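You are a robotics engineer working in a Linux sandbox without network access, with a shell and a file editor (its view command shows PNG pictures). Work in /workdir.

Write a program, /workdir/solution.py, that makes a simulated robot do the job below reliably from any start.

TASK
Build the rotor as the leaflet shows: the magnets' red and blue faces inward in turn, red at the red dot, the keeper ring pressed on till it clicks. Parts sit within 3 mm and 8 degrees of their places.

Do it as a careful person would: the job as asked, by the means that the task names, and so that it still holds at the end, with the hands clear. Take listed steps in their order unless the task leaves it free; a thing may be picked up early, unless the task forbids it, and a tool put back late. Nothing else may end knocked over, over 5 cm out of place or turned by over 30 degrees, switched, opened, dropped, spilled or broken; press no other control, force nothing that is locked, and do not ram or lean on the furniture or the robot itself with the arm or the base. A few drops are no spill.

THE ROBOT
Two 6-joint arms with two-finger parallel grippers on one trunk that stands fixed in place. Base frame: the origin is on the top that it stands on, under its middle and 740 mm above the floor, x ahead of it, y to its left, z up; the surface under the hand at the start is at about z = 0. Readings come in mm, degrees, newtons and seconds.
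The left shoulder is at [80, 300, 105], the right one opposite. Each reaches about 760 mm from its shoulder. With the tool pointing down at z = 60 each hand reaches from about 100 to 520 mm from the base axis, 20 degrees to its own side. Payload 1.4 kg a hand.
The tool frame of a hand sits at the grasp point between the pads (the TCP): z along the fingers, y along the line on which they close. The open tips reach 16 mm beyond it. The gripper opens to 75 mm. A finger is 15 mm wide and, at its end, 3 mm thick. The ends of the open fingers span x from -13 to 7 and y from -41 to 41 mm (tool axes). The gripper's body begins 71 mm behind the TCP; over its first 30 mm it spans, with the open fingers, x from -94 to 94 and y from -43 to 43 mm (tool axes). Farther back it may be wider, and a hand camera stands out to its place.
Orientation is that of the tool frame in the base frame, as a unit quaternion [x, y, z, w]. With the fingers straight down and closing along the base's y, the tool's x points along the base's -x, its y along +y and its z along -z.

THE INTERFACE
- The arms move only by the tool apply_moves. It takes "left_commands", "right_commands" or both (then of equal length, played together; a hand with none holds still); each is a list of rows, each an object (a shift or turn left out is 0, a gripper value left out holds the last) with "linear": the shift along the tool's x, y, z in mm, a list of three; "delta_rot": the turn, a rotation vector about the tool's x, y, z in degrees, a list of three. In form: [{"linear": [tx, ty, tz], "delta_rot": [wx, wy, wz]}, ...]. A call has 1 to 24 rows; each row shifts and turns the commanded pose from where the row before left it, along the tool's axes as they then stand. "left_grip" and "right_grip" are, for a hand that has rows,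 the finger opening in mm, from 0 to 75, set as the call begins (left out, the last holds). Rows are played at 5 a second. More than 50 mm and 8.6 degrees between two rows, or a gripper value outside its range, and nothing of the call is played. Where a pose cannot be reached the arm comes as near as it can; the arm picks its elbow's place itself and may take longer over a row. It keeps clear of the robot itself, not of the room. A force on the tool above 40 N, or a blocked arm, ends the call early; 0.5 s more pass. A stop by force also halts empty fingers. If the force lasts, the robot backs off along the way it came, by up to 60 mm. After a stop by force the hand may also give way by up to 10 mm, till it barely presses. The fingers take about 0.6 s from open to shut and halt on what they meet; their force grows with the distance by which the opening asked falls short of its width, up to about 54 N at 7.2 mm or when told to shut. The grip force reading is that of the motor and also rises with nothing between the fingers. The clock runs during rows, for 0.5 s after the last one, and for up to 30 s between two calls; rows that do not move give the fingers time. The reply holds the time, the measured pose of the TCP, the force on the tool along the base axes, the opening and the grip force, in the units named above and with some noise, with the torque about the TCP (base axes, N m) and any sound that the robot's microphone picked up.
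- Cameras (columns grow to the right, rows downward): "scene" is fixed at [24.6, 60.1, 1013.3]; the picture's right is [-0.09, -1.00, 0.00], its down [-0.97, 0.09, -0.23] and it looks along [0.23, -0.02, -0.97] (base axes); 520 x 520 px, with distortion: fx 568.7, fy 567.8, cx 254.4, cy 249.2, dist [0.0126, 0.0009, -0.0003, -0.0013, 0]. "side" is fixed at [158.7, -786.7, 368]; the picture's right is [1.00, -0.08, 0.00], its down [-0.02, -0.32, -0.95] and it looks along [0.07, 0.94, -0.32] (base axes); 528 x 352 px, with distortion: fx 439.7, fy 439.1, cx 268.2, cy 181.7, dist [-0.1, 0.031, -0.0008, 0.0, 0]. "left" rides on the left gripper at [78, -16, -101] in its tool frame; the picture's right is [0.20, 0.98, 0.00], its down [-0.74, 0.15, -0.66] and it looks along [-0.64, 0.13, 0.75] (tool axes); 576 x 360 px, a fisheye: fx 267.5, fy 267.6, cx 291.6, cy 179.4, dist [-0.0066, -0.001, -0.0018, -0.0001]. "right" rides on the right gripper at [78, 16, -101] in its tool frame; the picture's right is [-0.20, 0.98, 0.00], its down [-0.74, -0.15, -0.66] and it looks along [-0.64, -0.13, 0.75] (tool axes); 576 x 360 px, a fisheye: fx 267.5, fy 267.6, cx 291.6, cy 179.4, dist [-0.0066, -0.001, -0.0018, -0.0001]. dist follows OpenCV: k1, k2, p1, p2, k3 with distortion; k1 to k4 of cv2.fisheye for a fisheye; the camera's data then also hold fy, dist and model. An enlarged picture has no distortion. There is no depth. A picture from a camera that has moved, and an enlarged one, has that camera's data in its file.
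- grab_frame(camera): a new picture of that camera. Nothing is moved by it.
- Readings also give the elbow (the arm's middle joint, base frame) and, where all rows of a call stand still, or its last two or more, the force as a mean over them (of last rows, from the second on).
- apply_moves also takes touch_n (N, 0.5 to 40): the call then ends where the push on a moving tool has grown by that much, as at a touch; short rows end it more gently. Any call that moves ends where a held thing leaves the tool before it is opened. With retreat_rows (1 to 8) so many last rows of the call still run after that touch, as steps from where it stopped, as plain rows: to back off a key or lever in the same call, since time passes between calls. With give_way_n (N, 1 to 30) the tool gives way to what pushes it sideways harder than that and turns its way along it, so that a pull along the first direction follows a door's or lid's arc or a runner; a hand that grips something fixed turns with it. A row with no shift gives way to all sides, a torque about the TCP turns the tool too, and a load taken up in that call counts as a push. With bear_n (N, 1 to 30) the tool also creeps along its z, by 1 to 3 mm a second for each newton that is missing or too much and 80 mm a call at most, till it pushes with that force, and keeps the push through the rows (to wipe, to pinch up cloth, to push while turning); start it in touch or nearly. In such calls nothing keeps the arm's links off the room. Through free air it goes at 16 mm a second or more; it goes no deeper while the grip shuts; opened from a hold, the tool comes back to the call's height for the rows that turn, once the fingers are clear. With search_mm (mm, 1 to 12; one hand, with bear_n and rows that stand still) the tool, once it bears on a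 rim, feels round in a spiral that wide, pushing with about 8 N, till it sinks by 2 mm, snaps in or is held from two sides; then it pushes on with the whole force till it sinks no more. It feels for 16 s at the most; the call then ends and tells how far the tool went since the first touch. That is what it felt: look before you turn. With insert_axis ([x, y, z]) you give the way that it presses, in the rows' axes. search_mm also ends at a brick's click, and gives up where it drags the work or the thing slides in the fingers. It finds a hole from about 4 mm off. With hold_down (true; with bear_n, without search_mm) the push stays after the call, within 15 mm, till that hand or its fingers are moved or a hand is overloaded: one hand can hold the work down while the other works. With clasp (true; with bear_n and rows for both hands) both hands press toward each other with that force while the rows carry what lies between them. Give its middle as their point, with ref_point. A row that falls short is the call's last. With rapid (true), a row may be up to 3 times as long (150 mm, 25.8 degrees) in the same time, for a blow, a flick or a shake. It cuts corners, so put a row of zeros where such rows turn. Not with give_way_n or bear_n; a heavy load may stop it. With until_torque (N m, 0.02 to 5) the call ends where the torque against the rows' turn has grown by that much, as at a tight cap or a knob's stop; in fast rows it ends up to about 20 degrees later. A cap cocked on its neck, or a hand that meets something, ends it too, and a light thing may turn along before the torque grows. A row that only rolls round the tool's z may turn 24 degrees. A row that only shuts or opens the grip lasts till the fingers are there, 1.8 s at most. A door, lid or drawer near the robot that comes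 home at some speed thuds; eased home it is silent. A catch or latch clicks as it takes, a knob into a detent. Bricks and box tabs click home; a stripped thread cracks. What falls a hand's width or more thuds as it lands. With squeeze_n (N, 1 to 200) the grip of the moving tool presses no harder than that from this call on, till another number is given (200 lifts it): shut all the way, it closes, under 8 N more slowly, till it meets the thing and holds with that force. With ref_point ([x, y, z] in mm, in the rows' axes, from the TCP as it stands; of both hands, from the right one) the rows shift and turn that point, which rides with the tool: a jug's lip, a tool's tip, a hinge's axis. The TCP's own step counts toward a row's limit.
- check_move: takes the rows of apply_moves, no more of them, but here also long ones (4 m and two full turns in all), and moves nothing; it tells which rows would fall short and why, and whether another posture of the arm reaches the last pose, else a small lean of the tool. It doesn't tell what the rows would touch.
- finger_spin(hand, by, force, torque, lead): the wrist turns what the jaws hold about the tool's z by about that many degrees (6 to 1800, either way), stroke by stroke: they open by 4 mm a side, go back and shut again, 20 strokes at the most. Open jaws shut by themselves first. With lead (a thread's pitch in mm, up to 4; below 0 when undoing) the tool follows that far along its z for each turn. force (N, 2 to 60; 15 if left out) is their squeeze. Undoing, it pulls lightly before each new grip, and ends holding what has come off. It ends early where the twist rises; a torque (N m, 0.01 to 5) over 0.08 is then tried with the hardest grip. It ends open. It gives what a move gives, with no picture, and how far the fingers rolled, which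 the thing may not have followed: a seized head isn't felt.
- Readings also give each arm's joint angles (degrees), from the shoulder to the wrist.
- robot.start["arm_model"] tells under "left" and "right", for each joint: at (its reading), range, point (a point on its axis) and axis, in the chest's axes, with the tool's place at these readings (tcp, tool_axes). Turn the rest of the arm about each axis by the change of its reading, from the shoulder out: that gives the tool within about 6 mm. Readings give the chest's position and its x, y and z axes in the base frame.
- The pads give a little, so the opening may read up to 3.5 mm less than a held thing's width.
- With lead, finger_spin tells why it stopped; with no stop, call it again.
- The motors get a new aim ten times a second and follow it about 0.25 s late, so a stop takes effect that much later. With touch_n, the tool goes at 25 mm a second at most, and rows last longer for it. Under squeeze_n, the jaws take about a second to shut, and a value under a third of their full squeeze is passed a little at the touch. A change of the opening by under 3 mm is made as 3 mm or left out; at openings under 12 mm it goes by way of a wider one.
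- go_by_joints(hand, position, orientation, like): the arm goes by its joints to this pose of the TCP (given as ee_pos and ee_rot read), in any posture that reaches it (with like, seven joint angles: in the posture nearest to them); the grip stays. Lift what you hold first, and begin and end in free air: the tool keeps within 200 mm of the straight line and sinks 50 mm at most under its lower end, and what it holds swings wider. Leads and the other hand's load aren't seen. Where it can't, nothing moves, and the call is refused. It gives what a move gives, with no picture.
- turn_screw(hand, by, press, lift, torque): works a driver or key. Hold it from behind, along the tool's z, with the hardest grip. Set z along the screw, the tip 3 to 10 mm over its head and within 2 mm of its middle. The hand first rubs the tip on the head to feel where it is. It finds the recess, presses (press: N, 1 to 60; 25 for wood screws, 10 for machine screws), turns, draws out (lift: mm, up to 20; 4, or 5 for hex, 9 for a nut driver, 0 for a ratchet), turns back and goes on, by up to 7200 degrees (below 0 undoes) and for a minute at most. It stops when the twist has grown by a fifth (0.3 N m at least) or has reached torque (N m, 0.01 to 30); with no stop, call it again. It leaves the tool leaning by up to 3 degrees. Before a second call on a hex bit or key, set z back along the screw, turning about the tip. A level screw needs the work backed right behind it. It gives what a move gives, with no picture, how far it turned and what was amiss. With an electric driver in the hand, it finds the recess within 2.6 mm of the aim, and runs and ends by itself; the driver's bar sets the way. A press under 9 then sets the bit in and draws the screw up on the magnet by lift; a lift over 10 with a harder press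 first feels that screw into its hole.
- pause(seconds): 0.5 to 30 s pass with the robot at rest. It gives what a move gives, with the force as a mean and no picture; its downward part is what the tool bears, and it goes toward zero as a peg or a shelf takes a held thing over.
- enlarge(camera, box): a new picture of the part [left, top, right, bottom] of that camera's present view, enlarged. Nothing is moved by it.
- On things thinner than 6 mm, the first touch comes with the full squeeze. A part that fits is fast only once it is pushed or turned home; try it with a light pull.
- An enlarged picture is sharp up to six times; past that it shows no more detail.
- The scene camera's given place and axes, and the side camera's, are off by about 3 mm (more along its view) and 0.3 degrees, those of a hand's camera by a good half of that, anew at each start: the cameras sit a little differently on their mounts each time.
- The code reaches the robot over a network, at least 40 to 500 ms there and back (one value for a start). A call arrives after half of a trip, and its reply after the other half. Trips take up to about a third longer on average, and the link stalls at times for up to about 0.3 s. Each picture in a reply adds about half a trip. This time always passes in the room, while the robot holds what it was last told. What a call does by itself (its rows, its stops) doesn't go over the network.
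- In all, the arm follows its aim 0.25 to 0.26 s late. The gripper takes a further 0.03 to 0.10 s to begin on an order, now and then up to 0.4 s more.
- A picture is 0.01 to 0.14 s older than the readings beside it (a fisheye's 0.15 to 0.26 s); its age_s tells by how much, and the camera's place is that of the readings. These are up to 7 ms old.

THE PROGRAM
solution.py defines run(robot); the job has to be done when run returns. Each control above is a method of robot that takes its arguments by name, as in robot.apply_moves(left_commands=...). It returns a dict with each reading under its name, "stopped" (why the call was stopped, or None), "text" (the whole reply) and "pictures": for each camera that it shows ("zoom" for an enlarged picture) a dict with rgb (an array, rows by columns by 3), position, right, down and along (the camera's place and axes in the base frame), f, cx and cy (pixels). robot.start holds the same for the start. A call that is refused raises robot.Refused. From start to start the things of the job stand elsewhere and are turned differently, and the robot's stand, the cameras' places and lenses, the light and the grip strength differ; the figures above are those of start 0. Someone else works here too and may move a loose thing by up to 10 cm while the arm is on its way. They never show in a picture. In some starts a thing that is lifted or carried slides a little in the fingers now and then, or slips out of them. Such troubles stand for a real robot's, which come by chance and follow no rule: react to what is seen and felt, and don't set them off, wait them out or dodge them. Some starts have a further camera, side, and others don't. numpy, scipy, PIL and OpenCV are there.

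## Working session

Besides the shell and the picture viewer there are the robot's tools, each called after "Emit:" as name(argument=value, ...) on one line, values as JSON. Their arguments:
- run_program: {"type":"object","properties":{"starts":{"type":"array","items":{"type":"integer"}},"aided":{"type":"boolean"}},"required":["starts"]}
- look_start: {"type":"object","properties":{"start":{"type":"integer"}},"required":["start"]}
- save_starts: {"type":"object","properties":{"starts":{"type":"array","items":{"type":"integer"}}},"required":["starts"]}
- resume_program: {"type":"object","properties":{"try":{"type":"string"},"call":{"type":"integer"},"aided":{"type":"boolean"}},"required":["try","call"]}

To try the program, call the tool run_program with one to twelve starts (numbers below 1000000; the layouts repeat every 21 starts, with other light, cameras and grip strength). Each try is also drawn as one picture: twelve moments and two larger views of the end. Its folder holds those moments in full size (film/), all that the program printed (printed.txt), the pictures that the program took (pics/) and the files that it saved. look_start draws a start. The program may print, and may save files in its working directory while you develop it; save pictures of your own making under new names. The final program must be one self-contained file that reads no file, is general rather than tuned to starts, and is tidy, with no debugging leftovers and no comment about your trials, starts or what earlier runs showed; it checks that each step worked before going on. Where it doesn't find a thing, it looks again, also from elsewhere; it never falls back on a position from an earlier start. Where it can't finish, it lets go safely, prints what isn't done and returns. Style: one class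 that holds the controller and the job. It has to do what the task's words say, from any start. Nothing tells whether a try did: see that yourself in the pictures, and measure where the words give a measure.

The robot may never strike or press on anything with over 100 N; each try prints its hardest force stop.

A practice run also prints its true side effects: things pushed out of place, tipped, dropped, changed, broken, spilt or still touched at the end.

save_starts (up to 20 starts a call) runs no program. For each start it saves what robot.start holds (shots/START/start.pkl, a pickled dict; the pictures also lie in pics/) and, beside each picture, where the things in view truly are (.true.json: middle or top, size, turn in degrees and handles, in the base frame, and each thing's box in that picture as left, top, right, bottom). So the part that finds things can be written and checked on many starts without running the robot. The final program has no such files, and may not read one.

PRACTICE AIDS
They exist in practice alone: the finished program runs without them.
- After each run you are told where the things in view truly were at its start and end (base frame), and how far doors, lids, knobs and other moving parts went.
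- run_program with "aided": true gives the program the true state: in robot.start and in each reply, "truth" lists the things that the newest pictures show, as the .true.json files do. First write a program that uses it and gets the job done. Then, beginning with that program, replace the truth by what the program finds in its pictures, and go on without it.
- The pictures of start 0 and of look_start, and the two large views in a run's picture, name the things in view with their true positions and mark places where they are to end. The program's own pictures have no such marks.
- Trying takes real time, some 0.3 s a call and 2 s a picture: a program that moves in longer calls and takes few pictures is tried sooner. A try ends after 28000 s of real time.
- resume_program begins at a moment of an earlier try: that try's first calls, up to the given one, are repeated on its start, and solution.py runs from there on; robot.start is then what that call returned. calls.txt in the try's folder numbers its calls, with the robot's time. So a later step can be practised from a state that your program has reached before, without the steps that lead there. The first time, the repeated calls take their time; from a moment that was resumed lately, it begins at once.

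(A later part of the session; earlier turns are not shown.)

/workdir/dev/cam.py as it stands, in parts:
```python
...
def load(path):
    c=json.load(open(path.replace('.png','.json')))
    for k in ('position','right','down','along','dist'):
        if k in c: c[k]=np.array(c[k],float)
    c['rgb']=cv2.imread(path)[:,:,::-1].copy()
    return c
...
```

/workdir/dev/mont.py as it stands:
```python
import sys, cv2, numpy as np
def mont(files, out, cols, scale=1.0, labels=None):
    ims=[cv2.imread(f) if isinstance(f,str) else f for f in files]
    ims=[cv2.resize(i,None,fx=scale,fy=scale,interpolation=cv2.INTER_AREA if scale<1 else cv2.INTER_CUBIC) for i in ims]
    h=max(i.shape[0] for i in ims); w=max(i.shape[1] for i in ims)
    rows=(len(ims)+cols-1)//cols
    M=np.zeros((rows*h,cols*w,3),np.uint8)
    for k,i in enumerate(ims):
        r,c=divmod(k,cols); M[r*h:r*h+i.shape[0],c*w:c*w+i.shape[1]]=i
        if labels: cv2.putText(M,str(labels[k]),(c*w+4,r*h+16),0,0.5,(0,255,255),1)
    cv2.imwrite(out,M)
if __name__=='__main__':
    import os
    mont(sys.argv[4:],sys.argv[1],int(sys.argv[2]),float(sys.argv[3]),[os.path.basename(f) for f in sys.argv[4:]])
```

Emit:
run_program(starts=[10])

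```text
start 10: the program ran to its end; ended at 35 s after 44 calls; force stops 0; side effects: none; picture: runs/005_start10/film.png
truly, at the start (base frame, mm): steel rotor ring middle [357.0, 211.0, 15.0], turned 132.0 degrees; rotor magnet middle [235.0, 335.0, 20.0], turned -90.0 degrees; rotor magnet middle [235.0, 295.0, 20.0], turned -90.0 degrees; rotor magnet middle [235.0, 255.0, 20.0], turned 90.0 degrees; rotor magnet middle [235.0, 215.0, 20.0], turned -90.0 degrees; rotor magnet middle [235.0, 175.0, 20.0], turned 90.0 degrees; rotor magnet middle [235.0, -115.0, 20.0], turned 90.0 degrees; rotor magnet middle [235.0, -155.0, 20.0], turned 90.0 degrees; rotor magnet middle [235.0, -195.0, 20.0], turned -90.0 degrees; rotor magnet middle [235.0, -235.0, 20.0], turned 90.0 degrees; rotor magnet middle [235.0, -275.0, 20.0], turned -90.0 degrees; keeper ring middle [372.0, -178.0, 6.0], turned 133.0 degrees; leaflet middle [642.0, 12.0, 133.0], turned -86.0 degrees
truly, at the end (base frame, mm): steel rotor ring middle [357.0, 211.0, 15.0], turned 132.0 degrees; rotor magnet middle [235.0, 335.0, 20.0], turned -90.0 degrees; rotor magnet middle [235.0, 295.0, 20.0], turned -90.0 degrees; rotor magnet middle [235.0, 255.0, 20.0], turned 90.0 degrees; rotor magnet middle [235.0, 215.0, 20.0], turned -90.0 degrees; rotor magnet middle [235.0, 175.0, 20.0], turned 90.0 degrees; rotor magnet middle [235.0, -115.0, 20.0], turned 90.0 degrees; rotor magnet middle [235.0, -155.0, 20.0], turned 90.0 degrees; rotor magnet middle [235.0, -195.0, 20.0], turned -90.0 degrees; rotor magnet middle [235.0, -235.0, 20.0], turned 90.0 degrees; rotor magnet middle [235.0, -275.0, 20.0], turned -90.0 degrees; keeper ring middle [372.0, -178.0, 6.0], turned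 133.0 degrees; leaflet middle [642.0, 12.0, 133.0], turned -86.0 degrees
[45.2, 39.0, 0.0, 64.1, 78.3, 89.6, -44.6] [0.9, -1.3, 0.2] None [] 0.6
left [367.  34.  80.] -90 err [-3.9  1.7 -7. ] [0.8 1.3 0.2] [45.3, 39.1, 0.0, 64.0, 78.4, 89.6, -44.5] [-2.8, 2.8, -1.6] None [] 0.6
left [367.  32.  80.] -90 err [-2.8  1.2 -4.5] [ 0.4  0.9 -0. ] [45.5, 39.1, 0.0, 63.4, 78.4, 89.6, -44.5] [-3.7, 3.2, -1.6] None [] 0.9
left [367.  30.  80.] -90 err [-0.6  1.2 -1.5] [-0.1  0.4 -0. ] [45.4, 39.1, 0.0, 62.6, 78.5, 89.6, -44.5] [-2.4, 3.3, -2.3] None [] 0.6
left [367.  30.  81.] -90 err [ 0.1  0.7 -1.5] [-0.3  0.3 -0. ] [45.4, 39.1, 0.0, 62.3, 78.5, 89.6, -44.5] [-4.0, 4.2, -2.4] None [] 0.6
left [367.  30.  82.] -90 err [ 0.7 -0.4 -0.8] [-0.5 -0.  -0. ] [45.5, 39.1, 0.0, 61.9, 78.6, 89.6, -44.5] [-2.2, 1.9, -0.4] None [] 0.6
left [367.  30.  83.] -90 err [ 0.6  0.  -1.7] [-0.6  0.1 -0. ] [45.4, 39.1, 0.0, 61.9, 78.7, 89.6, -44.5] [-1.9, 1.7, -0.9] None [] 0.6
left [367.  30.  84.] -90 err [ 2.  -0.9  0.1] [-0.8 -0.2 -0. ] [45.4, 39.1, 0.0, 61.3, 79.0, 89.6, -44.6] [1.2, -0.9, 0.6] None [] 0.7
left [367.  30.  86.] -90 err [ 0.4  0.1 -1. ] [-0.4  0.1 -0. ] [45.4, 39.1, 0.0, 61.1, 79.6, 89.6, -44.6] [-3.5, 4.1, -1.7] None [] 0.6
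left [367.  30.  88.] -90 err [ 0.7 -0.1 -0.8] [-0.5 -0.  -0. ] [45.4, 39.1, 0.0, 60.6, 79.9, 89.6, -44.6] [-2.1, 2.6, -1.3] None [] 0.7
left [367.  30.  87.] -90 err [ 0.8 -0.1  0.2] [-0.5 -0.  -0. ] [45.4, 39.1, 0.0, 60.6, 79.9, 89.6, -44.6] [-2.2, 2.5, 0.0] None [] 0.6
left [367.  30.  86.] -90 err [ 0.8 -0.6  1.1] [-0.6 -0.1 -0. ] [45.5, 39.1, 0.0, 60.6, 79.8, 89.6, -44.5] [-0.5, 0.7, -1.4] None [] 0.7
left [367.  30.  85.] -90 err [ 1.1 -0.5  2.1] [-0.7 -0.1 -0. ] [45.5, 39.1, 0.0, 60.6, 79.7, 89.6, -44.5] [0.5, -0.3, 0.5] None [] 0.8
left [367.  30.  84.] -90 err [ 1.  -0.7  3. ] [-0.7 -0.1 -0. ] [45.5, 39.1, 0.0, 60.6, 79.7, 89.6, -44.5] [-0.1, -0.6, 0.4] None [] 0.7
left [367.  30.  82.] -90 err [1.4 0.1 4.4] [-0.6 -0.1  0.2] [45.4, 39.1, 0.0, 60.8, 79.6, 89.6, -44.6] [3.4, -3.1, 1.6] None [] 0.5
left [367.  30.  80.] -90 err [-0.4  0.8  3. ] [-0.3  0.3 -0. ] [45.5, 39.1, 0.0, 61.6, 79.3, 89.6, -44.5] [2.1, -1.5, 1.1] None [] 0.6
left [235. 255.  90.] -90 err [ 2.7 -3.4 -0.9] [-0.4 -0.6  0.2] [27.3, -16.0, 0.0, 126.4, 69.0, 89.8, -62.6] [2.4, -2.2, 1.1] None [] 2.6
left hand would fall short: row 1 (row 1: joint 6 at its end (1 is at the shoulder); short by 1.0 mm and 5.0 degrees; no clear posture reaches the last pose from here; it does with the tool turned by [13.0, 8.0, 0.0] degrees about the base axes)
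```

```bash
cd /workdir; d=$(ls -d runs/* | tail -1); ls $d/pics/*.png | wc -l;  ls $d/pics/*.png | head -30
```

```text
8
runs/005_start10/pics/000_left.png
runs/005_start10/pics/000_right.png
runs/005_start10/pics/000_scene.png
runs/005_start10/pics/000_side.png
runs/005_start10/pics/002_left.png
runs/005_start10/pics/003_zoom.png
runs/005_start10/pics/005_left.png
runs/005_start10/pics/049_left.png
```

```bash
cd /workdir; d=$(ls -d runs/* | tail -1); head -62 $d/printed.txt | cut -c1-330; python3 dev/mont.py dev/m.png 2 1.2 $d/pics/002_left.png $d/pics/003_zoom.png $d/pics/005_left.png $d/pics/049_left.png
```

```text
left [320.  30. 110.] -45 err [1.  0.3 3.3] [-1.2 -0.1  0.4] [45.5, 33.3, 0.0, 64.0, 81.8, 89.3, 1.0] [-4.3, 4.2, -2.6] None [] 2.6
time_s: 2.6
left_ee_pos: [321.0, 30.3, 113.3]
left_ee_rot: [0.379, 0.925, -0.009, 0.005]
left_wrist_force: [-4.3, 4.2, -2.6]
left_moment: [0.0, 0.01, 0.08]
left_gripper_width: 4.6
left_gripper_force: 0.2
left_joint angles: [45.5, 33.3, 0.0, 64.0, 81.8, 89.3, 1.0]
left_elbow: [176.0, 182.1, 326.0]
right_ee_pos: [398.2, -294.5, 120.3]
right_ee_rot: [0.003, 1.0, 0.005, -0.012]
right_wrist_force: [-0.8, 0.6, 0.8]
right_moment: [0.02, -0.02, 0.0]
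right_gripper_width: 75.0
right_gripper_force: 0.0
right_joint angles: [0.5, 26.2, 0.0, 73.7, 81.6, 89.4, 0.8]
right_elbow: [196.0, -298.9, 342.2]
left joints allow a turn about the tool's z of: [120.0, -120.0]
chest position: [0.1, -0.1, 104.9]
chest axes: [[1.0, 0.0, 0.0], [0.0, 1.0, 0.0], [0.0, 0.0, 1.0]]
dict_keys(['stopped', 'text', 'time_s', 'left_ee_pos', 'left_ee_rot', 'left_wrist_force', 'left_moment', 'left_gripper_width', 'left_gripper_force', 'left_joint angles', 'left_elbow', 'right_ee_pos', 'right_ee_rot', 'right_wrist_force', 'right_moment', 'right_gripper_width', 'right_gripper_force', 'right_joint angles', 'right_el
taken dict_keys(['stopped', 'text', 'taken', 'pictures']) 1.4934942722320557
1.39 times; it has an f, cx and cy of its own {'position': array([253.6,  74.7, 212.3]), 'right': array([ 0.5447,  0.8385, -0.0138]), 'down': array([ 0.6304, -0.3985,  0.6662]), 'along': array([ 0.5531, -0.3717, -0.7457]), 'f': 370.5, 'cx': 266.2, 'cy': 446.8, 'age_s': 0.219}
left [367.  30.  80.] -90 err [-1.7  0.   5.2] [-0.5 -0.   0.5] [45.6, 38.6, 0.0, 61.8, 79.2, 89.6, -43.9] [-1.0, 1.0, 0.7] None [] 1.9
left [368.  30.  80.] -90 err [-2.5  0.3  4.9] [-0.5  0.2  0.5] [45.6, 38.7, 0.0, 61.8, 79.3, 89.6, -44.0] [-2.1, 0.6, -0.1] None [] 0.5
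left [369.  30.  80.] -90 err [-3.4  0.5  3.4] [-0.3  0.3  0.4] [45.6, 39.0, 0.0, 61.7, 79.3, 89.6, -44.0] [-2.9, 2.5, -1.2] None [] 1.0
left [370.  30.  80.] -90 err [-3.  -0.7  3. ] [-0.3  0.2  0.3] [45.5, 39.4, 0.0, 61.0, 79.4, 89.6, -44.1] [-6.1, 5.2, -2.7] None [] 0.7
left [371.  30.  80.] -90 err [-2.8 -1.3  2.6] [-0.4  0.1  0.3] [45.5, 39.6, 0.0, 60.8, 79.4, 89.6, -44.2] [-4.8, 4.4, -2.2] None [] 0.8
left [373.  30.  80.] -90 err [-2.3 -1.3  2.5] [-0.5 -0.   0.3] [45.3, 40.0, 0.0, 60.2, 79.4, 89.6, -44.4] [-3.8, 2.7, -2.0] None [] 0.8
left [375.  30.  80.] -90 err [-1.  -3.3  3.4] [-0.9 -0.4  0.2] [45.1, 40.3, 0.0, 59.4, 79.4, 89.6, -44.6] [-1.0, 1.3, 0.3] None [] 0.6
left [374.  30.  80.] -90 err [-0.1 -3.2  3.4] [-0.9 -0.4  0.2] [45.2, 40.3, 0.0, 59.4, 79.4, 89.6, -44.6] [-1.0, 0.2, -0.4] None [] 0.5
left [373.  30.  80.] -90 err [ 0.9 -3.3  3.5] [-0.9 -0.4  0.2] [45.2, 40.3, 0.0, 59.4, 79.4, 89.6, -44.6] [0.4, -0.7, -0.7] None [] 0.5
left [372.  30.  80.] -90 err [ 0.8 -2.9  2.5] [-0.8 -0.2  0.2] [45.2, 40.3, 0.0, 59.6, 79.4, 89.6, -44.5] [0.9, -0.6, 0.1] None [] 1.0
left [371.  30.  80.] -90 err [ 0.6 -1.7  0.6] [-0.5  0.2  0.2] [45.2, 40.2, 0.0, 60.1, 79.3, 89.6, -44.6] [1.4, -0.5, 0.7] None [] 0.8
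left [369.  30.  80.] -90 err [ 0.2  0.2 -1.9] [-0.   0.6  0.2] [45.3, 40.2, 0.0, 60.9, 79.3, 89.6, -44.5] [2.1, -2.1, 1.7] None [] 0.8
left [367.  30.  80.] -90 err [-0.1  0.8 -4.2] [ 0.4  0.9 -0. ] [45.4, 40.2, 0.0, 61.5, 79.3, 89.6, -44.5] [4.0, -2.9, 0.7] None [] 0.7
left [367.  31.  80.] -90 err [-0.8  1.  -5.3] [0.6 1.1 0.2] [45.4, 40.1, 0.0, 61.9, 79.2, 89.6, -44.5] [2.9, -4.5, -0.5] None [] 0.7
left [367.  32.  80.] -90 err [-0.8  0.7 -5.7] [0.6 1.2 0.2] [45.3, 40.0, 0.0, 62.2, 79.1, 89.6, -44.5] [3.0, -3.3, 0.3] None [] 0.8
left [367.  33.  80.] -90 err [-1.1  0.2 -5.3] [0.7 1.2 0.2] [45.3, 39.9, 0.0, 62.3, 79.1, 89.6, -44.5] [3.0, -2.9, 0.3] None [] 0.8
left [367.  34.  80.] -90 err [-1.8 -0.2 -5.6] [0.7 1.2 0.2] [45.3, 39.7, 0.0, 62.8, 78.9, 89.6, -44.5] [5.0, -4.4, 1.5] None [] 1.1
left [367.  36.  80.] -90 err [-2.8  0.1 -6.6] [0.7 1.2 0.2] [45.2, 39.0, 0.0, 64.1, 78.2, 89.6, -44.6] [4.7, -4.9, 1.8] None [] 0.7
left [367.  38.  80.] -90 err [-2.9 -1.6 -6.6] [0.7 1.2 0.2] [45.2, 39.0, 0.0, 64.1, 78.3, 89.6, -44.6] [3.8, -4.1, 1.5] None [] 0.8
left [367.  37.  80.] -90 err [-2.9 -0.7 -6.8] [0.7 1.2 0.2] [45.2, 39.0, 0.0, 64.1, 78.3, 89.6, -44.6] [2.3, -3.1, 1.4] None [] 0.7
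left [367.  36.  80.] -90 err [-3.4  0.1 -6.7] [0.8 1.3 0.2] [45.2, 39.1, 0.0, 64.1, 78.4, 89.6, -44.6] [-0.9, 1.2, -0.3] None [] 0.6
left [367.  35.  80.] -90 err [-3.1  0.9 -6.6] [0.7 1.2 0.2] [45.2, 39.0, 0.0, 64.1, 78.3, 89.6, -44.6] [0.9, -1.3, 0.2] None [] 0.6
left [367.  34.  80.] -90 err [-3.9  1.7 -7. ] [0.8 1.3 0.2] [45.3, 39.1, 0.0, 64.0, 78.4, 89.6, -44.5] [-2.8, 2.8, -1.6] None [] 0.6
left [367.  32.  80.] -90 err [-2.8  1.2 -4.5] [ 0.4  0.9 -0. ] [45.5, 39.1, 0.0, 63.4, 78.4, 89.6, -44.5] [-3.7, 3.2, -1.6] None [] 0.9
left [367.  30.  80.] -90 err [-0.6  1.2 -1.5] [-0.1  0.4 -0. ] [45.4, 39.1, 0.0, 62.6, 78.5, 89.6, -44.5] [-2.4, 3.3, -2.3] None [] 0.6
left [367.  30.  81.] -90 err [ 0.1  0.7 -1.5] [-0.3  0.3 -0. ] [45.4, 39.1, 0.0, 62.3, 78.5, 89.6, -44.5] [-4.0, 4.2, -2.4] None [] 0.6
left [367.  30.  82.] -90 err [ 0.7 -0.4 -0.8] [-0.5 -0.  -0. ] [45.5, 39.1, 0.0, 61.9, 78.6, 89.6, -44.5] [-2.2, 1.9, -0.4] None [] 0.6
left [367.  30.  83.] -90 err [ 0.6  0.  -1.7] [-0.6  0.1 -0. ] [45.4, 39.1, 0.0, 61.9, 78.7, 89.6, -44.5] [-1.9, 1.7, -0.9] None [] 0.6
left [367.  30.  84.] -90 err [ 2.  -0.9  0.1] [-0.8 -0.2 -0. ] [45.4, 39.1, 0.0, 61.3, 79.0, 89.6, -44.6] [1.2, -0.9, 0.6] None [] 0.7
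left [367.  30.  86.] -90 err [ 0.4  0.1 -1. ] [-0.4  0.1 -0. ] [45.4, 39.1, 0.0, 61.1, 79.6, 89.6, -44.6] [-3.5, 4.1, -1.7] None [] 0.6
left [367.  30.  88.] -90 err [ 0.7 -0.1 -0.8] [-0.5 -0.  -0. ] [45.4, 39.1, 0.0, 60.6, 79.9, 89.6, -44.6] [-2.1, 2.6, -1.3] None [] 0.7
left [367.  30.  87.] -90 err [ 0.8 -0.1  0.2] [-0.5 -0.  -0. ] [45.4, 39.1, 0.0, 60.6, 79.9, 89.6, -44.6] [-2.2, 2.5, 0.0] None [] 0.6
left [367.  30.  86.] -90 err [ 0.8 -0.6  1.1] [-0.6 -0.1 -0. ] [45.5, 39.1, 0.0, 60.6, 79.8, 89.6, -44.5] [-0.5, 0.7, -1.4] None [] 0.7
left [367.  30.  85.] -90 err [ 1.1 -0.5  2.1] [-0.7 -0.1 -0. ] [45.5, 39.1, 0.0, 60.6, 79.7, 89.6, -44.5] [0.5, -0.3, 0.5] None [] 0.8
left [367.  30.  84.] -90 err [ 1.  -0.7  3. ] [-0.7 -0.1 -0. ] [45.5, 39.1, 0.0, 60.6, 79.7, 89.6, -44.5] [-0.1, -0.6, 0.4] None [] 0.7
left [367.  30.  82.] -90 err [1.4 0.1 4.4] [-0.6 -0.1  0.2] [45.4, 39.1, 0.0, 60.8, 79.6, 89.6, -44.6] [3.4, -3.1, 1.6] None [] 0.5
left [367.  30.  80.] -90 err [-0.4  0.8  3. ] [-0.3  0.3 -0. ] [45.5, 39.1, 0.0, 61.6, 79.3, 89.6, -44.5] [2.1, -1.5, 1.1] None [] 0.6
left [235. 255.  90.] -90 err [ 2.7 -3.4 -0.9] [-0.4 -0.6  0.2] [27.3, -16.0, 0.0, 126.4, 69.0, 89.8, -62.6] [2.4, -2.2, 1.1] None [] 2.6
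```

View /workdir/dev/m.png

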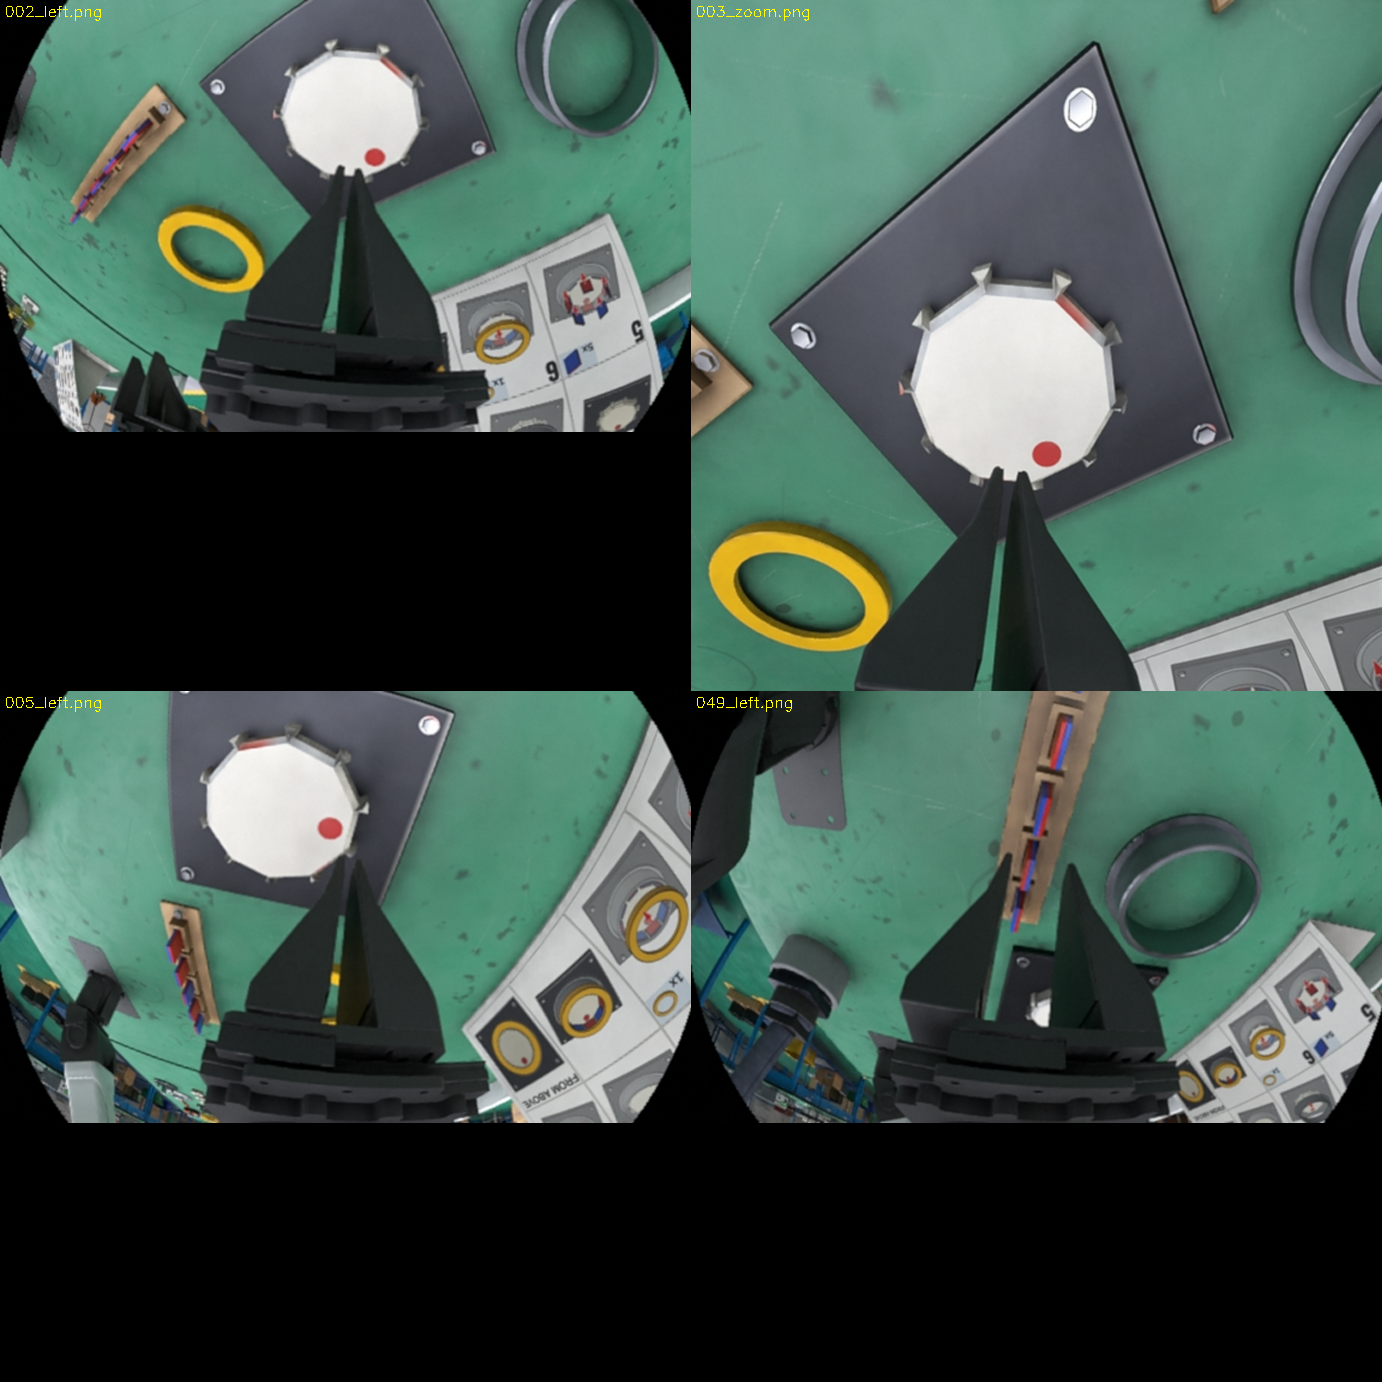

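```bash
cd /workdir; cat > dev/base.py <<'E'
import numpy as np, time, pickle
from scipy.spatial.transform import Rotation as Rot
DOWN=np.diag([-1.,1,-1])
def Rz(a): return Rot.from_euler('z',a,degrees=True).as_matrix()
def rot(v): return Rot.from_rotvec(v,degrees=True).as_matrix()
def rvec(R): return Rot.from_matrix(R).as_rotvec(degrees=True)
class Kin:
    def __init__(s,start,h):
        m=start['arm_model'][h]; k=[0,1,3,4,5,6]; o=np.array(start['chest position'])
        s.at=np.array(m['at'])[k]; s.pt=np.array(m['point'])[k]+o; s.ax=np.array(m['axis'])[k]; s.ax/=np.linalg.norm(s.ax,axis=1)[:,None]
        s.p=np.array(m['tcp'])+o; s.R=Rot.from_matrix(np.array(m['tool_axes']).T).as_matrix(); s.k=k
    def fk(s,q,jac=False):
        R=np.eye(3); t=np.zeros(3); A=[];P=[]
        for i in range(6):
            A.append(R@s.ax[i]); P.append(R@s.pt[i]+t)
            Q=rot(s.ax[i]*(q[i]-s.at[i])); t=t+R@(s.pt[i]-Q@s.pt[i]); R=R@Q
        p=R@s.p+t
        if not jac: return p,R@s.R
        A=np.array(A);P=np.array(P)
        return p,R@s.R,np.vstack([np.radians(np.cross(A,p-P)).T,A.T])
    def ik(s,p,R,q):
        q=np.array(q,float)
        for i in range(30):
            a,B,J=s.fk(q,True); e=np.r_[p-a,rvec(R@B.T)]
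            if np.abs(e).max()<1e-4: break
            d=np.linalg.solve(J,e); q+=d*min(1,20/np.abs(d).max())
        return q
class C:
    def __init__(s,robot):
        s.r=robot; s.last=robot.start
        s.cmd={h:s.pose(h) for h in ('left','right')}
        s.kin={h:Kin(robot.start,h) for h in ('left','right')}
    def pose(s,h): return np.array(s.last[h+'_ee_pos'],float),Rot.from_quat(s.last[h+'_ee_rot']).as_matrix()
    def q(s,h): return np.array(s.last[h+'_joint angles'])[[0,1,3,4,5,6]]
    def play(s,h,poses,grip=None,**kw):
        rows=[]; p0,R0=s.cmd[h]
        for p,R in poses:
            rows.append({'linear':(R0.T@(p-p0)).tolist(),'delta_rot':rvec(R0.T@R).tolist()}); p0,R0=p,R
        while rows:
            a={h+'_commands':rows[:24]}; rows=rows[24:]
            if grip is not None: a[h+'_grip']=grip
            s.last=s.r.apply_moves(**a,**kw)
            if s.last['stopped']: print('STOP',s.last['stopped']); break
        s.cmd[h]=(p0,R0)
    def line(s,h,p,R,step=30,ang=8):
        p0,R0=s.cmd[h]; rv=rvec(R0.T@R)
        n=int(max(1,np.ceil(np.linalg.norm(p-p0)/step),np.ceil(np.linalg.norm(rv)/ang)))
        return [(p0+(p-p0)*i/n,R0@rot(rv*i/n)) for i in range(1,n+1)]
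    def go(s,h,p,yaw,grip=None,**k):
        s.play(h,s.line(h,np.array(p,float),Rz(yaw)@DOWN,**k),grip)
E
cat dev/base.py > solution.py; cat >> solution.py <<'E'
def run(robot):
    c=C(robot); h='left'; K=c.kin[h]; np.set_printoptions(suppress=True,precision=2,linewidth=150)
    c.go(h,[330,30,100],-60,grip=5)
    q0=K.ik(*c.cmd[h],c.q(h))
    print('fk err',K.fk(c.q(h))[0]-c.pose(h)[0],rvec(K.fk(c.q(h))[1]@c.pose(h)[1].T))
    log=[]
    for d in list(np.arange(0,2.5,.2))+list(np.arange(2.4,-2.5,-.2))+list(np.arange(-2.4,.1,.2)):
        c.play(h,[K.fk(q0+d)]); e=K.ik(*c.pose(h),q0)-q0
        log.append(('ramp',d,e,c.last[h+'_wrist_force'],c.last[h+'_moment']))
    rng=np.random.default_rng(0)
    A=np.array([.6,.7,1.2,.6,.6,.6])
    for name,sched in dict(a=[1.6,-1.45,1.3,-1.15,1,-.85,.7,-.55,0],b=[2.5,-2.25,2,-1.75,1.5,-1.25,1,-.75,.5,0],c=[1.6,1.6,-1.4,-1.4,1.2,1.2,-1,-1,.8,.8,-.6,-.6,0],d=[2.4*(-1)**i*(1-i/22) for i in range(18)]+[0]).items():
        for i in range(8):
            q=K.ik(np.array([330,30,100])+rng.uniform(-6,6,3),Rz(-60+rng.uniform(-2,2))@DOWN,q0)
            c.play(h,[K.fk(q+A*a) for a in sched]); e=K.ik(*c.pose(h),q0)-q
            log.append((name,0,e,c.pose(h)[0]-K.fk(q)[0],0))
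    pickle.dump(log,open('log.pkl','wb'))
E
```

```text
(no output)
```

Emit:
run_program(starts=[10,1])

```text
start 10: the program crashed; ended at 62 s after 61 calls; force stops 0; side effects: none; picture: runs/006_start10/film.png
truly, at the start (base frame, mm): steel rotor ring middle [357.0, 211.0, 15.0], turned 132.0 degrees; rotor magnet middle [235.0, 335.0, 20.0], turned -90.0 degrees; rotor magnet middle [235.0, 295.0, 20.0], turned -90.0 degrees; rotor magnet middle [235.0, 255.0, 20.0], turned 90.0 degrees; rotor magnet middle [235.0, 215.0, 20.0], turned -90.0 degrees; rotor magnet middle [235.0, 175.0, 20.0], turned 90.0 degrees; rotor magnet middle [235.0, -115.0, 20.0], turned 90.0 degrees; rotor magnet middle [235.0, -155.0, 20.0], turned 90.0 degrees; rotor magnet middle [235.0, -195.0, 20.0], turned -90.0 degrees; rotor magnet middle [235.0, -235.0, 20.0], turned 90.0 degrees; rotor magnet middle [235.0, -275.0, 20.0], turned -90.0 degrees; keeper ring middle [372.0, -178.0, 6.0], turned 133.0 degrees; leaflet middle [642.0, 12.0, 133.0], turned -86.0 degrees
truly, at the end (base frame, mm): steel rotor ring middle [357.0, 211.0, 15.0], turned 132.0 degrees; rotor magnet middle [235.0, 335.0, 20.0], turned -90.0 degrees; rotor magnet middle [235.0, 295.0, 20.0], turned -90.0 degrees; rotor magnet middle [235.0, 255.0, 20.0], turned 90.0 degrees; rotor magnet middle [235.0, 215.0, 20.0], turned -90.0 degrees; rotor magnet middle [235.0, -115.0, 20.0], turned 90.0 degrees; rotor magnet middle [235.0, -155.0, 20.0], turned 90.0 degrees; rotor magnet middle [235.0, -195.0, 20.0], turned -90.0 degrees; rotor magnet middle [235.0, -235.0, 20.0], turned 90.0 degrees; rotor magnet middle [235.0, -275.0, 20.0], turned -90.0 degrees; keeper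 ring middle [372.0, -178.0, 6.0], turned 133.0 degrees; leaflet middle [642.0, 12.0, 133.0], turned -86.0 degrees
fk err [0.22 0.04 0.04] [-0.02 -0.01 -0.01]
Traceback (most recent call last):
  File "solution.py", line 65, in run
    c.play(h,[K.fk(q+A*a) for a in sched]); e=K.ik(*c.pose(h),q0)-q
    ~~~~~~^^^^^^^^^^^^^^^^^^^^^^^^^^^^^^^^
  File "solution.py", line 42, in play
    s.last=s.r.apply_moves(**a,**kw)
           ~~~~~~~~~~~~~~~^^^^^^^^^^
Refused: row 2 steps farther than a row can; nothing moved

start 1: the program crashed; ended at 78 s after 61 calls; force stops 0; side effects: none; picture: runs/006_start1/film.png
truly, at the start (base frame, mm): steel rotor ring middle [383.0, 314.0, 15.0], turned -47.0 degrees; rotor magnet middle [235.0, 385.0, 20.0], turned -90.0 degrees; rotor magnet middle [235.0, 345.0, 20.0], turned -90.0 degrees; rotor magnet middle [235.0, 305.0, 20.0], turned 90.0 degrees; rotor magnet middle [235.0, 265.0, 20.0], turned -90.0 degrees; rotor magnet middle [235.0, 225.0, 20.0], turned 90.0 degrees; rotor magnet middle [235.0, -65.0, 20.0], turned 90.0 degrees; rotor magnet middle [235.0, -105.0, 20.0], turned 90.0 degrees; rotor magnet middle [235.0, -145.0, 20.0], turned -90.0 degrees; rotor magnet middle [235.0, -185.0, 20.0], turned 90.0 degrees; rotor magnet middle [235.0, -225.0, 20.0], turned -90.0 degrees; keeper ring middle [368.0, -128.0, 6.0], turned 34.0 degrees; leaflet middle [586.0, -23.0, 133.0], turned -84.0 degrees
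truly, at the end (base frame, mm): steel rotor ring middle [383.0, 314.0, 15.0], turned -47.0 degrees; rotor magnet middle [235.0, 385.0, 20.0], turned -90.0 degrees; rotor magnet middle [235.0, 345.0, 20.0], turned -90.0 degrees; rotor magnet middle [235.0, 305.0, 20.0], turned 90.0 degrees; rotor magnet middle [235.0, 265.0, 20.0], turned -90.0 degrees; rotor magnet middle [235.0, 225.0, 20.0], turned 90.0 degrees; rotor magnet middle [235.0, -65.0, 20.0], turned 90.0 degrees; rotor magnet middle [235.0, -105.0, 20.0], turned 90.0 degrees; rotor magnet middle [235.0, -145.0, 20.0], turned -90.0 degrees; rotor magnet middle [235.0, -185.0, 20.0], turned 90.0 degrees; rotor magnet middle [235.0, -225.0, 20.0], turned -90.0 degrees; keeper ring middle [368.0, -128.0, 6.0], turned 34.0 degrees; leaflet middle [586.0, -23.0, 133.0], turned -84.0 degrees
fk err [ 0.4  -0.09  0.15] [-0.07  0.02  0.03]
Traceback (most recent call last):
  File "solution.py", line 65, in run
    c.play(h,[K.fk(q+A*a) for a in sched]); e=K.ik(*c.pose(h),q0)-q
    ~~~~~~^^^^^^^^^^^^^^^^^^^^^^^^^^^^^^^^
  File "solution.py", line 42, in play
    s.last=s.r.apply_moves(**a,**kw)
           ~~~~~~~~~~~~~~~^^^^^^^^^^
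Refused: row 2 steps farther than a row can; nothing moved
```

```bash
cd /workdir; for d in $(ls -d runs/* | tail -2); do cat $d/printed.txt; done; cat > dev/plot.py <<'E'
import numpy as np, cv2
def plot(series,w=400,h=300,title='',lines=True,xl=None,yl=None):
    im=np.full((h,w,3),255,np.uint8); cols=[(200,0,0),(0,0,200),(0,150,0),(0,150,200),(200,0,200),(0,0,0)]
    X=np.concatenate([s[0] for s in series]);Y=np.concatenate([s[1] for s in series])
    x0,x1=xl or (X.min(),X.max()); y0,y1=yl or (Y.min(),Y.max())
    f=lambda x,y:(int(40+(x-x0)/(x1-x0+1e-9)*(w-50)),int(h-20-(y-y0)/(y1-y0+1e-9)*(h-40)))
    for v in np.linspace(y0,y1,5): cv2.line(im,f(x0,v),f(x1,v),(220,220,220)); cv2.putText(im,'%.2f'%v,(0,f(x0,v)[1]+4),0,.35,(0,0,0))
    for v in np.linspace(x0,x1,5): cv2.line(im,f(v,y0),f(v,y1),(220,220,220)); cv2.putText(im,'%.1f'%v,(f(v,y0)[0]-12,h-5),0,.35,(0,0,0))
    for k,(x,y) in enumerate(series):
        P=[f(a,b) for a,b in zip(x,y)]
        for i,p in enumerate(P):
            cv2.circle(im,p,2,cols[k%6],-1)
            if lines and i: cv2.line(im,P[i-1],p,cols[k%6])
    cv2.putText(im,title,(50,12),0,.45,(0,0,0)); return im
E
python3 - <<'E'
import sys,glob,pickle; sys.path.insert(0,'dev')
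from plot import *; from mont import mont
np.set_printoptions(suppress=True,precision=2,linewidth=150)
L=[pickle.load(open(d+'/log.pkl','rb')) for d in sorted(glob.glob('runs/*'))[-2:]]
mont([plot([(np.array([r[1] for r in l if r[0]=='ramp']),np.array([r[2][j]-r[1] for r in l if r[0]=='ramp'])) for l in L],title='j%d err'%(j+1),yl=(-2,2)) for j in range(6)],'dev/m.png',3)
for l in L:
    for n in 'abcd':
        e=np.array([r[2] for r in l if r[0]==n]); p=np.array([r[3] for r in l if r[0]==n]); print(n,e.mean(0),e.std(0),p.mean(0),p.std(0))
E
```

```text
fk err [ 0.4  -0.09  0.15] [-0.07  0.02  0.03]
Traceback (most recent call last):
  File "solution.py", line 65, in run
    c.play(h,[K.fk(q+A*a) for a in sched]); e=K.ik(*c.pose(h),q0)-q
    ~~~~~~^^^^^^^^^^^^^^^^^^^^^^^^^^^^^^^^
  File "solution.py", line 42, in play
    s.last=s.r.apply_moves(**a,**kw)
           ~~~~~~~~~~~~~~~^^^^^^^^^^
Refused: row 2 steps farther than a row can; nothing moved
fk err [0.22 0.04 0.04] [-0.02 -0.01 -0.01]
Traceback (most recent call last):
  File "solution.py", line 65, in run
    c.play(h,[K.fk(q+A*a) for a in sched]); e=K.ik(*c.pose(h),q0)-q
    ~~~~~~^^^^^^^^^^^^^^^^^^^^^^^^^^^^^^^^
  File "solution.py", line 42, in play
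    s.last=s.r.apply_moves(**a,**kw)
           ~~~~~~~~~~~~~~~^^^^^^^^^^
Refused: row 2 steps farther than a row can; nothing movedTraceback (most recent call last):
  File "<stdin>", line 4, in <module>
FileNotFoundError: [Errno 2] No such file or directory: 'runs/006_start1/log.pkl'
```

View /workdir/dev/m.png

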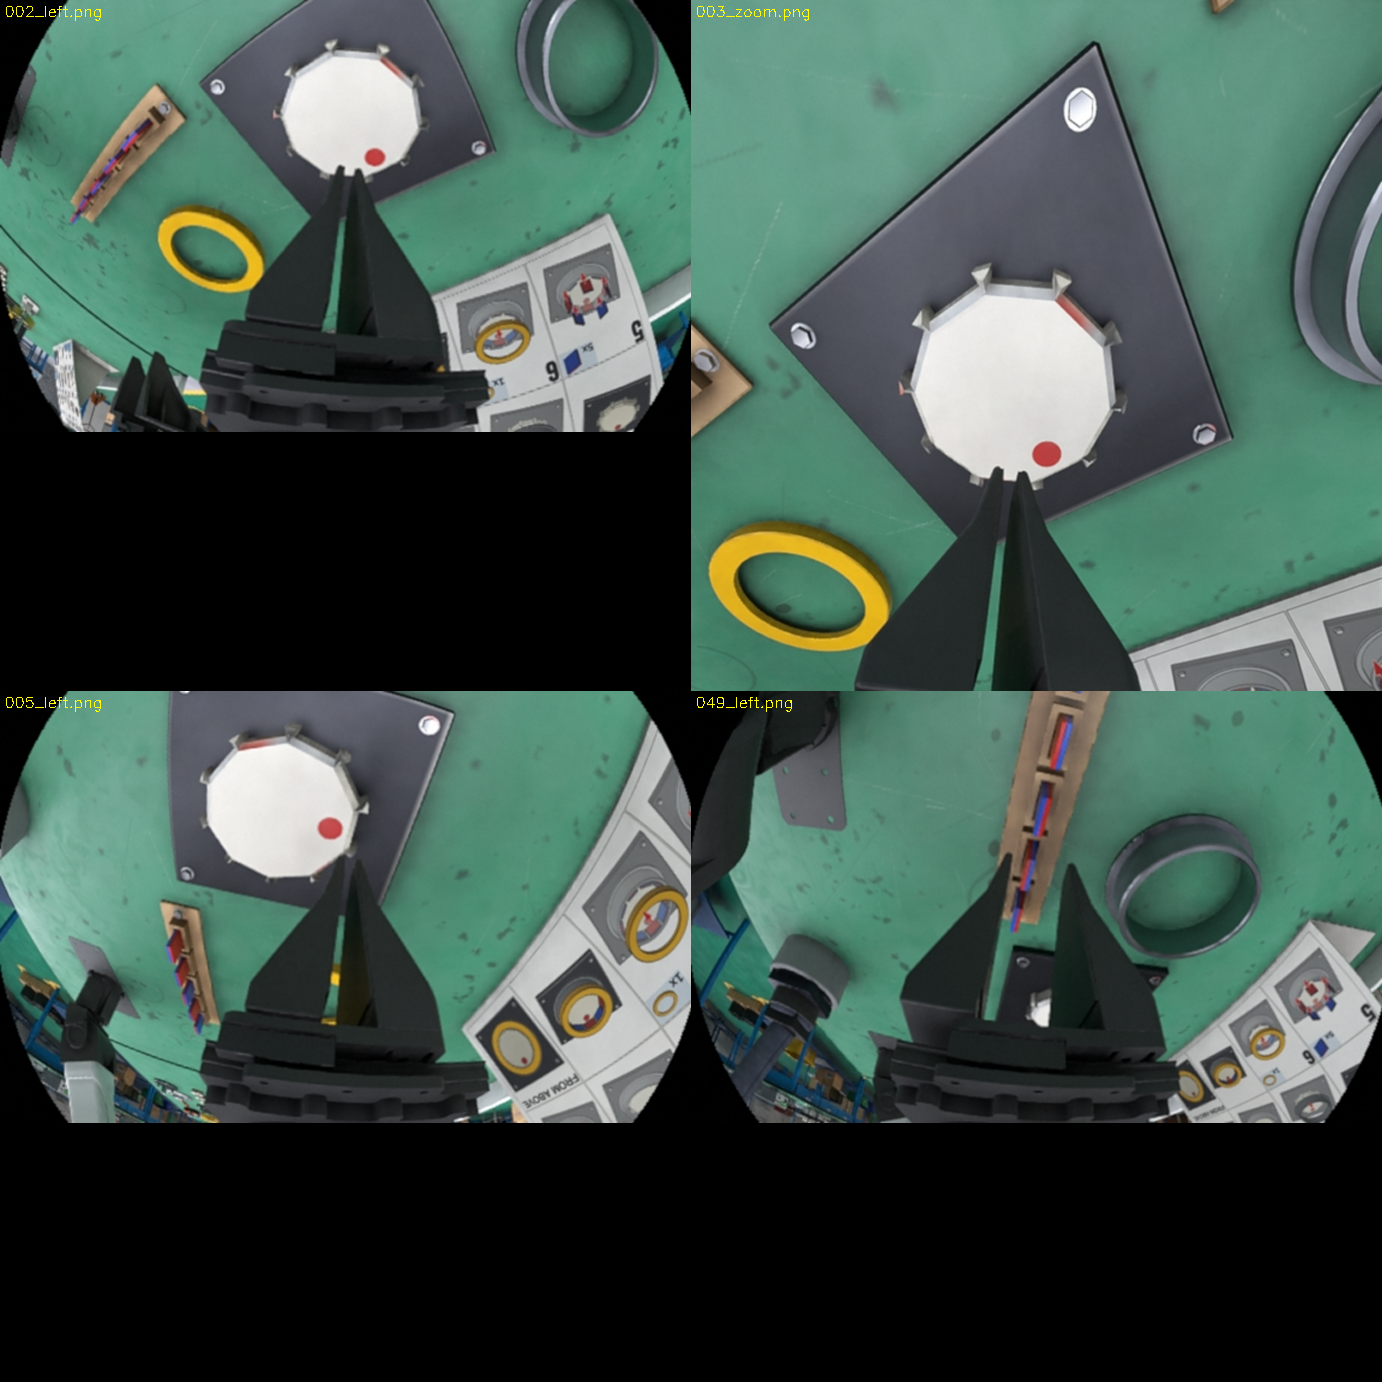

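```bash
cd /workdir; sed -i 's/A=np.array(\[.6,.7,1.2,.6,.6,.6\])/A=np.array([.6,.7,-1.2,.6,.6,.6])/' solution.py; sed -i 's/^    pickle.dump(log/            pickle.dump(log/' solution.py; tail -12 solution.py
```

```text
    log=[]
    for d in list(np.arange(0,2.5,.2))+list(np.arange(2.4,-2.5,-.2))+list(np.arange(-2.4,.1,.2)):
        c.play(h,[K.fk(q0+d)]); e=K.ik(*c.pose(h),q0)-q0
        log.append(('ramp',d,e,c.last[h+'_wrist_force'],c.last[h+'_moment']))
    rng=np.random.default_rng(0)
    A=np.array([.6,.7,-1.2,.6,.6,.6])
    for name,sched in dict(a=[1.6,-1.45,1.3,-1.15,1,-.85,.7,-.55,0],b=[2.5,-2.25,2,-1.75,1.5,-1.25,1,-.75,.5,0],c=[1.6,1.6,-1.4,-1.4,1.2,1.2,-1,-1,.8,.8,-.6,-.6,0],d=[2.4*(-1)**i*(1-i/22) for i in range(18)]+[0]).items():
        for i in range(8):
            q=K.ik(np.array([330,30,100])+rng.uniform(-6,6,3),Rz(-60+rng.uniform(-2,2))@DOWN,q0)
            c.play(h,[K.fk(q+A*a) for a in sched]); e=K.ik(*c.pose(h),q0)-q
            log.append((name,0,e,c.pose(h)[0]-K.fk(q)[0],0))
            pickle.dump(log,open('log.pkl','wb'))
```

Emit:
run_program(starts=[10,1])

```text
start 10: the program ran to its end; ended at 143 s after 84 calls; force stops 0; side effects: none; picture: runs/007_start10/film.png
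truly, at the start (base frame, mm): steel rotor ring middle [357.0, 211.0, 15.0], turned 132.0 degrees; rotor magnet middle [235.0, 335.0, 20.0], turned -90.0 degrees; rotor magnet middle [235.0, 295.0, 20.0], turned -90.0 degrees; rotor magnet middle [235.0, 255.0, 20.0], turned 90.0 degrees; rotor magnet middle [235.0, 215.0, 20.0], turned -90.0 degrees; rotor magnet middle [235.0, 175.0, 20.0], turned 90.0 degrees; rotor magnet middle [235.0, -115.0, 20.0], turned 90.0 degrees; rotor magnet middle [235.0, -155.0, 20.0], turned 90.0 degrees; rotor magnet middle [235.0, -195.0, 20.0], turned -90.0 degrees; rotor magnet middle [235.0, -235.0, 20.0], turned 90.0 degrees; rotor magnet middle [235.0, -275.0, 20.0], turned -90.0 degrees; keeper ring middle [372.0, -178.0, 6.0], turned 133.0 degrees; leaflet middle [642.0, 12.0, 133.0], turned -86.0 degrees
truly, at the end (base frame, mm): steel rotor ring middle [357.0, 211.0, 15.0], turned 132.0 degrees; rotor magnet middle [235.0, 335.0, 20.0], turned -90.0 degrees; rotor magnet middle [235.0, 295.0, 20.0], turned -90.0 degrees; rotor magnet middle [235.0, 255.0, 20.0], turned 90.0 degrees; rotor magnet middle [235.0, 215.0, 20.0], turned -90.0 degrees; rotor magnet middle [235.0, -115.0, 20.0], turned 90.0 degrees; rotor magnet middle [235.0, -155.0, 20.0], turned 90.0 degrees; rotor magnet middle [235.0, -195.0, 20.0], turned -90.0 degrees; rotor magnet middle [235.0, -235.0, 20.0], turned 90.0 degrees; rotor magnet middle [235.0, -275.0, 20.0], turned -90.0 degrees; keeper ring middle [372.0, -178.0, 6.0], turned 133.0 degrees; leaflet middle [642.0, 12.0, 133.0], turned -86.0 degrees
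fk err [0.22 0.04 0.04] [-0.02 -0.01 -0.01]

start 1: the program ran to its end; ended at 165 s after 84 calls; force stops 0; side effects: none; picture: runs/007_start1/film.png
truly, at the start (base frame, mm): steel rotor ring middle [383.0, 314.0, 15.0], turned -47.0 degrees; rotor magnet middle [235.0, 385.0, 20.0], turned -90.0 degrees; rotor magnet middle [235.0, 345.0, 20.0], turned -90.0 degrees; rotor magnet middle [235.0, 305.0, 20.0], turned 90.0 degrees; rotor magnet middle [235.0, 265.0, 20.0], turned -90.0 degrees; rotor magnet middle [235.0, 225.0, 20.0], turned 90.0 degrees; rotor magnet middle [235.0, -65.0, 20.0], turned 90.0 degrees; rotor magnet middle [235.0, -105.0, 20.0], turned 90.0 degrees; rotor magnet middle [235.0, -145.0, 20.0], turned -90.0 degrees; rotor magnet middle [235.0, -185.0, 20.0], turned 90.0 degrees; rotor magnet middle [235.0, -225.0, 20.0], turned -90.0 degrees; keeper ring middle [368.0, -128.0, 6.0], turned 34.0 degrees; leaflet middle [586.0, -23.0, 133.0], turned -84.0 degrees
truly, at the end (base frame, mm): steel rotor ring middle [383.0, 314.0, 15.0], turned -47.0 degrees; rotor magnet middle [235.0, 385.0, 20.0], turned -90.0 degrees; rotor magnet middle [235.0, 345.0, 20.0], turned -90.0 degrees; rotor magnet middle [235.0, 305.0, 20.0], turned 90.0 degrees; rotor magnet middle [235.0, 265.0, 20.0], turned -90.0 degrees; rotor magnet middle [235.0, 225.0, 20.0], turned 90.0 degrees; rotor magnet middle [235.0, -65.0, 20.0], turned 90.0 degrees; rotor magnet middle [235.0, -105.0, 20.0], turned 90.0 degrees; rotor magnet middle [235.0, -145.0, 20.0], turned -90.0 degrees; rotor magnet middle [235.0, -185.0, 20.0], turned 90.0 degrees; rotor magnet middle [235.0, -225.0, 20.0], turned -90.0 degrees; keeper ring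 middle [368.0, -128.0, 6.0], turned 34.0 degrees; leaflet middle [586.0, -23.0, 133.0], turned -84.0 degrees
fk err [ 0.14 -0.1   0.09] [-0.01  0.09  0.03]
```

```bash
cd /workdir; rm dev/m.png; python3 - <<'E'
import sys,glob,pickle; sys.path.insert(0,'dev')
from plot import *; from mont import mont
np.set_printoptions(suppress=True,precision=2,linewidth=150)
L=[pickle.load(open(d+'/log.pkl','rb')) for d in sorted(glob.glob('runs/*'))[-2:]]
mont([plot([(np.array([r[1] for r in l if r[0]=='ramp']),np.array([r[2][j]-r[1] for r in l if r[0]=='ramp'])) for l in L],title='j%d err'%(j+1),yl=(-2,2)) for j in range(6)],'dev/m.png',3)
for l in L:
    for n in 'abcd':
        e=np.array([r[2] for r in l if r[0]==n]); p=np.array([r[3] for r in l if r[0]==n]); print(n,e.mean(0),e.std(0),p.mean(0),p.std(0))
E
```

```text
a [-0.06  0.06  0.36 -0.31 -0.04 -0.01] [0.02 0.37 0.1  0.13 0.07 0.1 ] [ 0.13  0.26 -1.9 ] [0.53 0.56 2.36]
b [-0.06 -0.03  0.14 -0.17 -0.04 -0.04] [0.06 0.2  0.19 0.2  0.05 0.09] [ 0.34  0.12 -0.45] [0.38 0.46 1.  ]
c [-0.07  0.1   0.12 -0.05 -0.11 -0.2 ] [0.08 0.2  0.23 0.13 0.14 0.15] [ 0.04  0.4  -1.14] [0.65 0.77 1.55]
d [-0.13  0.04  0.15 -0.09 -0.09 -0.16] [0.09 0.09 0.25 0.15 0.08 0.05] [ 0.39  0.65 -0.92] [0.45 0.6  0.71]
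a [-0.04  0.17  0.31 -0.16 -0.02 -0.07] [0.12 0.31 0.37 0.28 0.08 0.09] [-0.17  0.59 -2.31] [0.86 0.7  1.4 ]
b [-0.12  0.13 -0.    0.03 -0.02 -0.09] [0.12 0.21 0.27 0.19 0.1  0.12] [ 0.48  0.65 -0.79] [0.49 0.97 1.17]
c [-0.1   0.23  0.1  -0.06 -0.13 -0.09] [0.08 0.08 0.39 0.17 0.08 0.07] [ 0.17  0.38 -1.9 ] [0.88 1.   1.18]
d [-0.14  0.04  0.26 -0.1  -0.1  -0.21] [0.1  0.19 0.45 0.17 0.07 0.11] [ 0.21  0.97 -1.27] [0.99 0.91 1.96]
```

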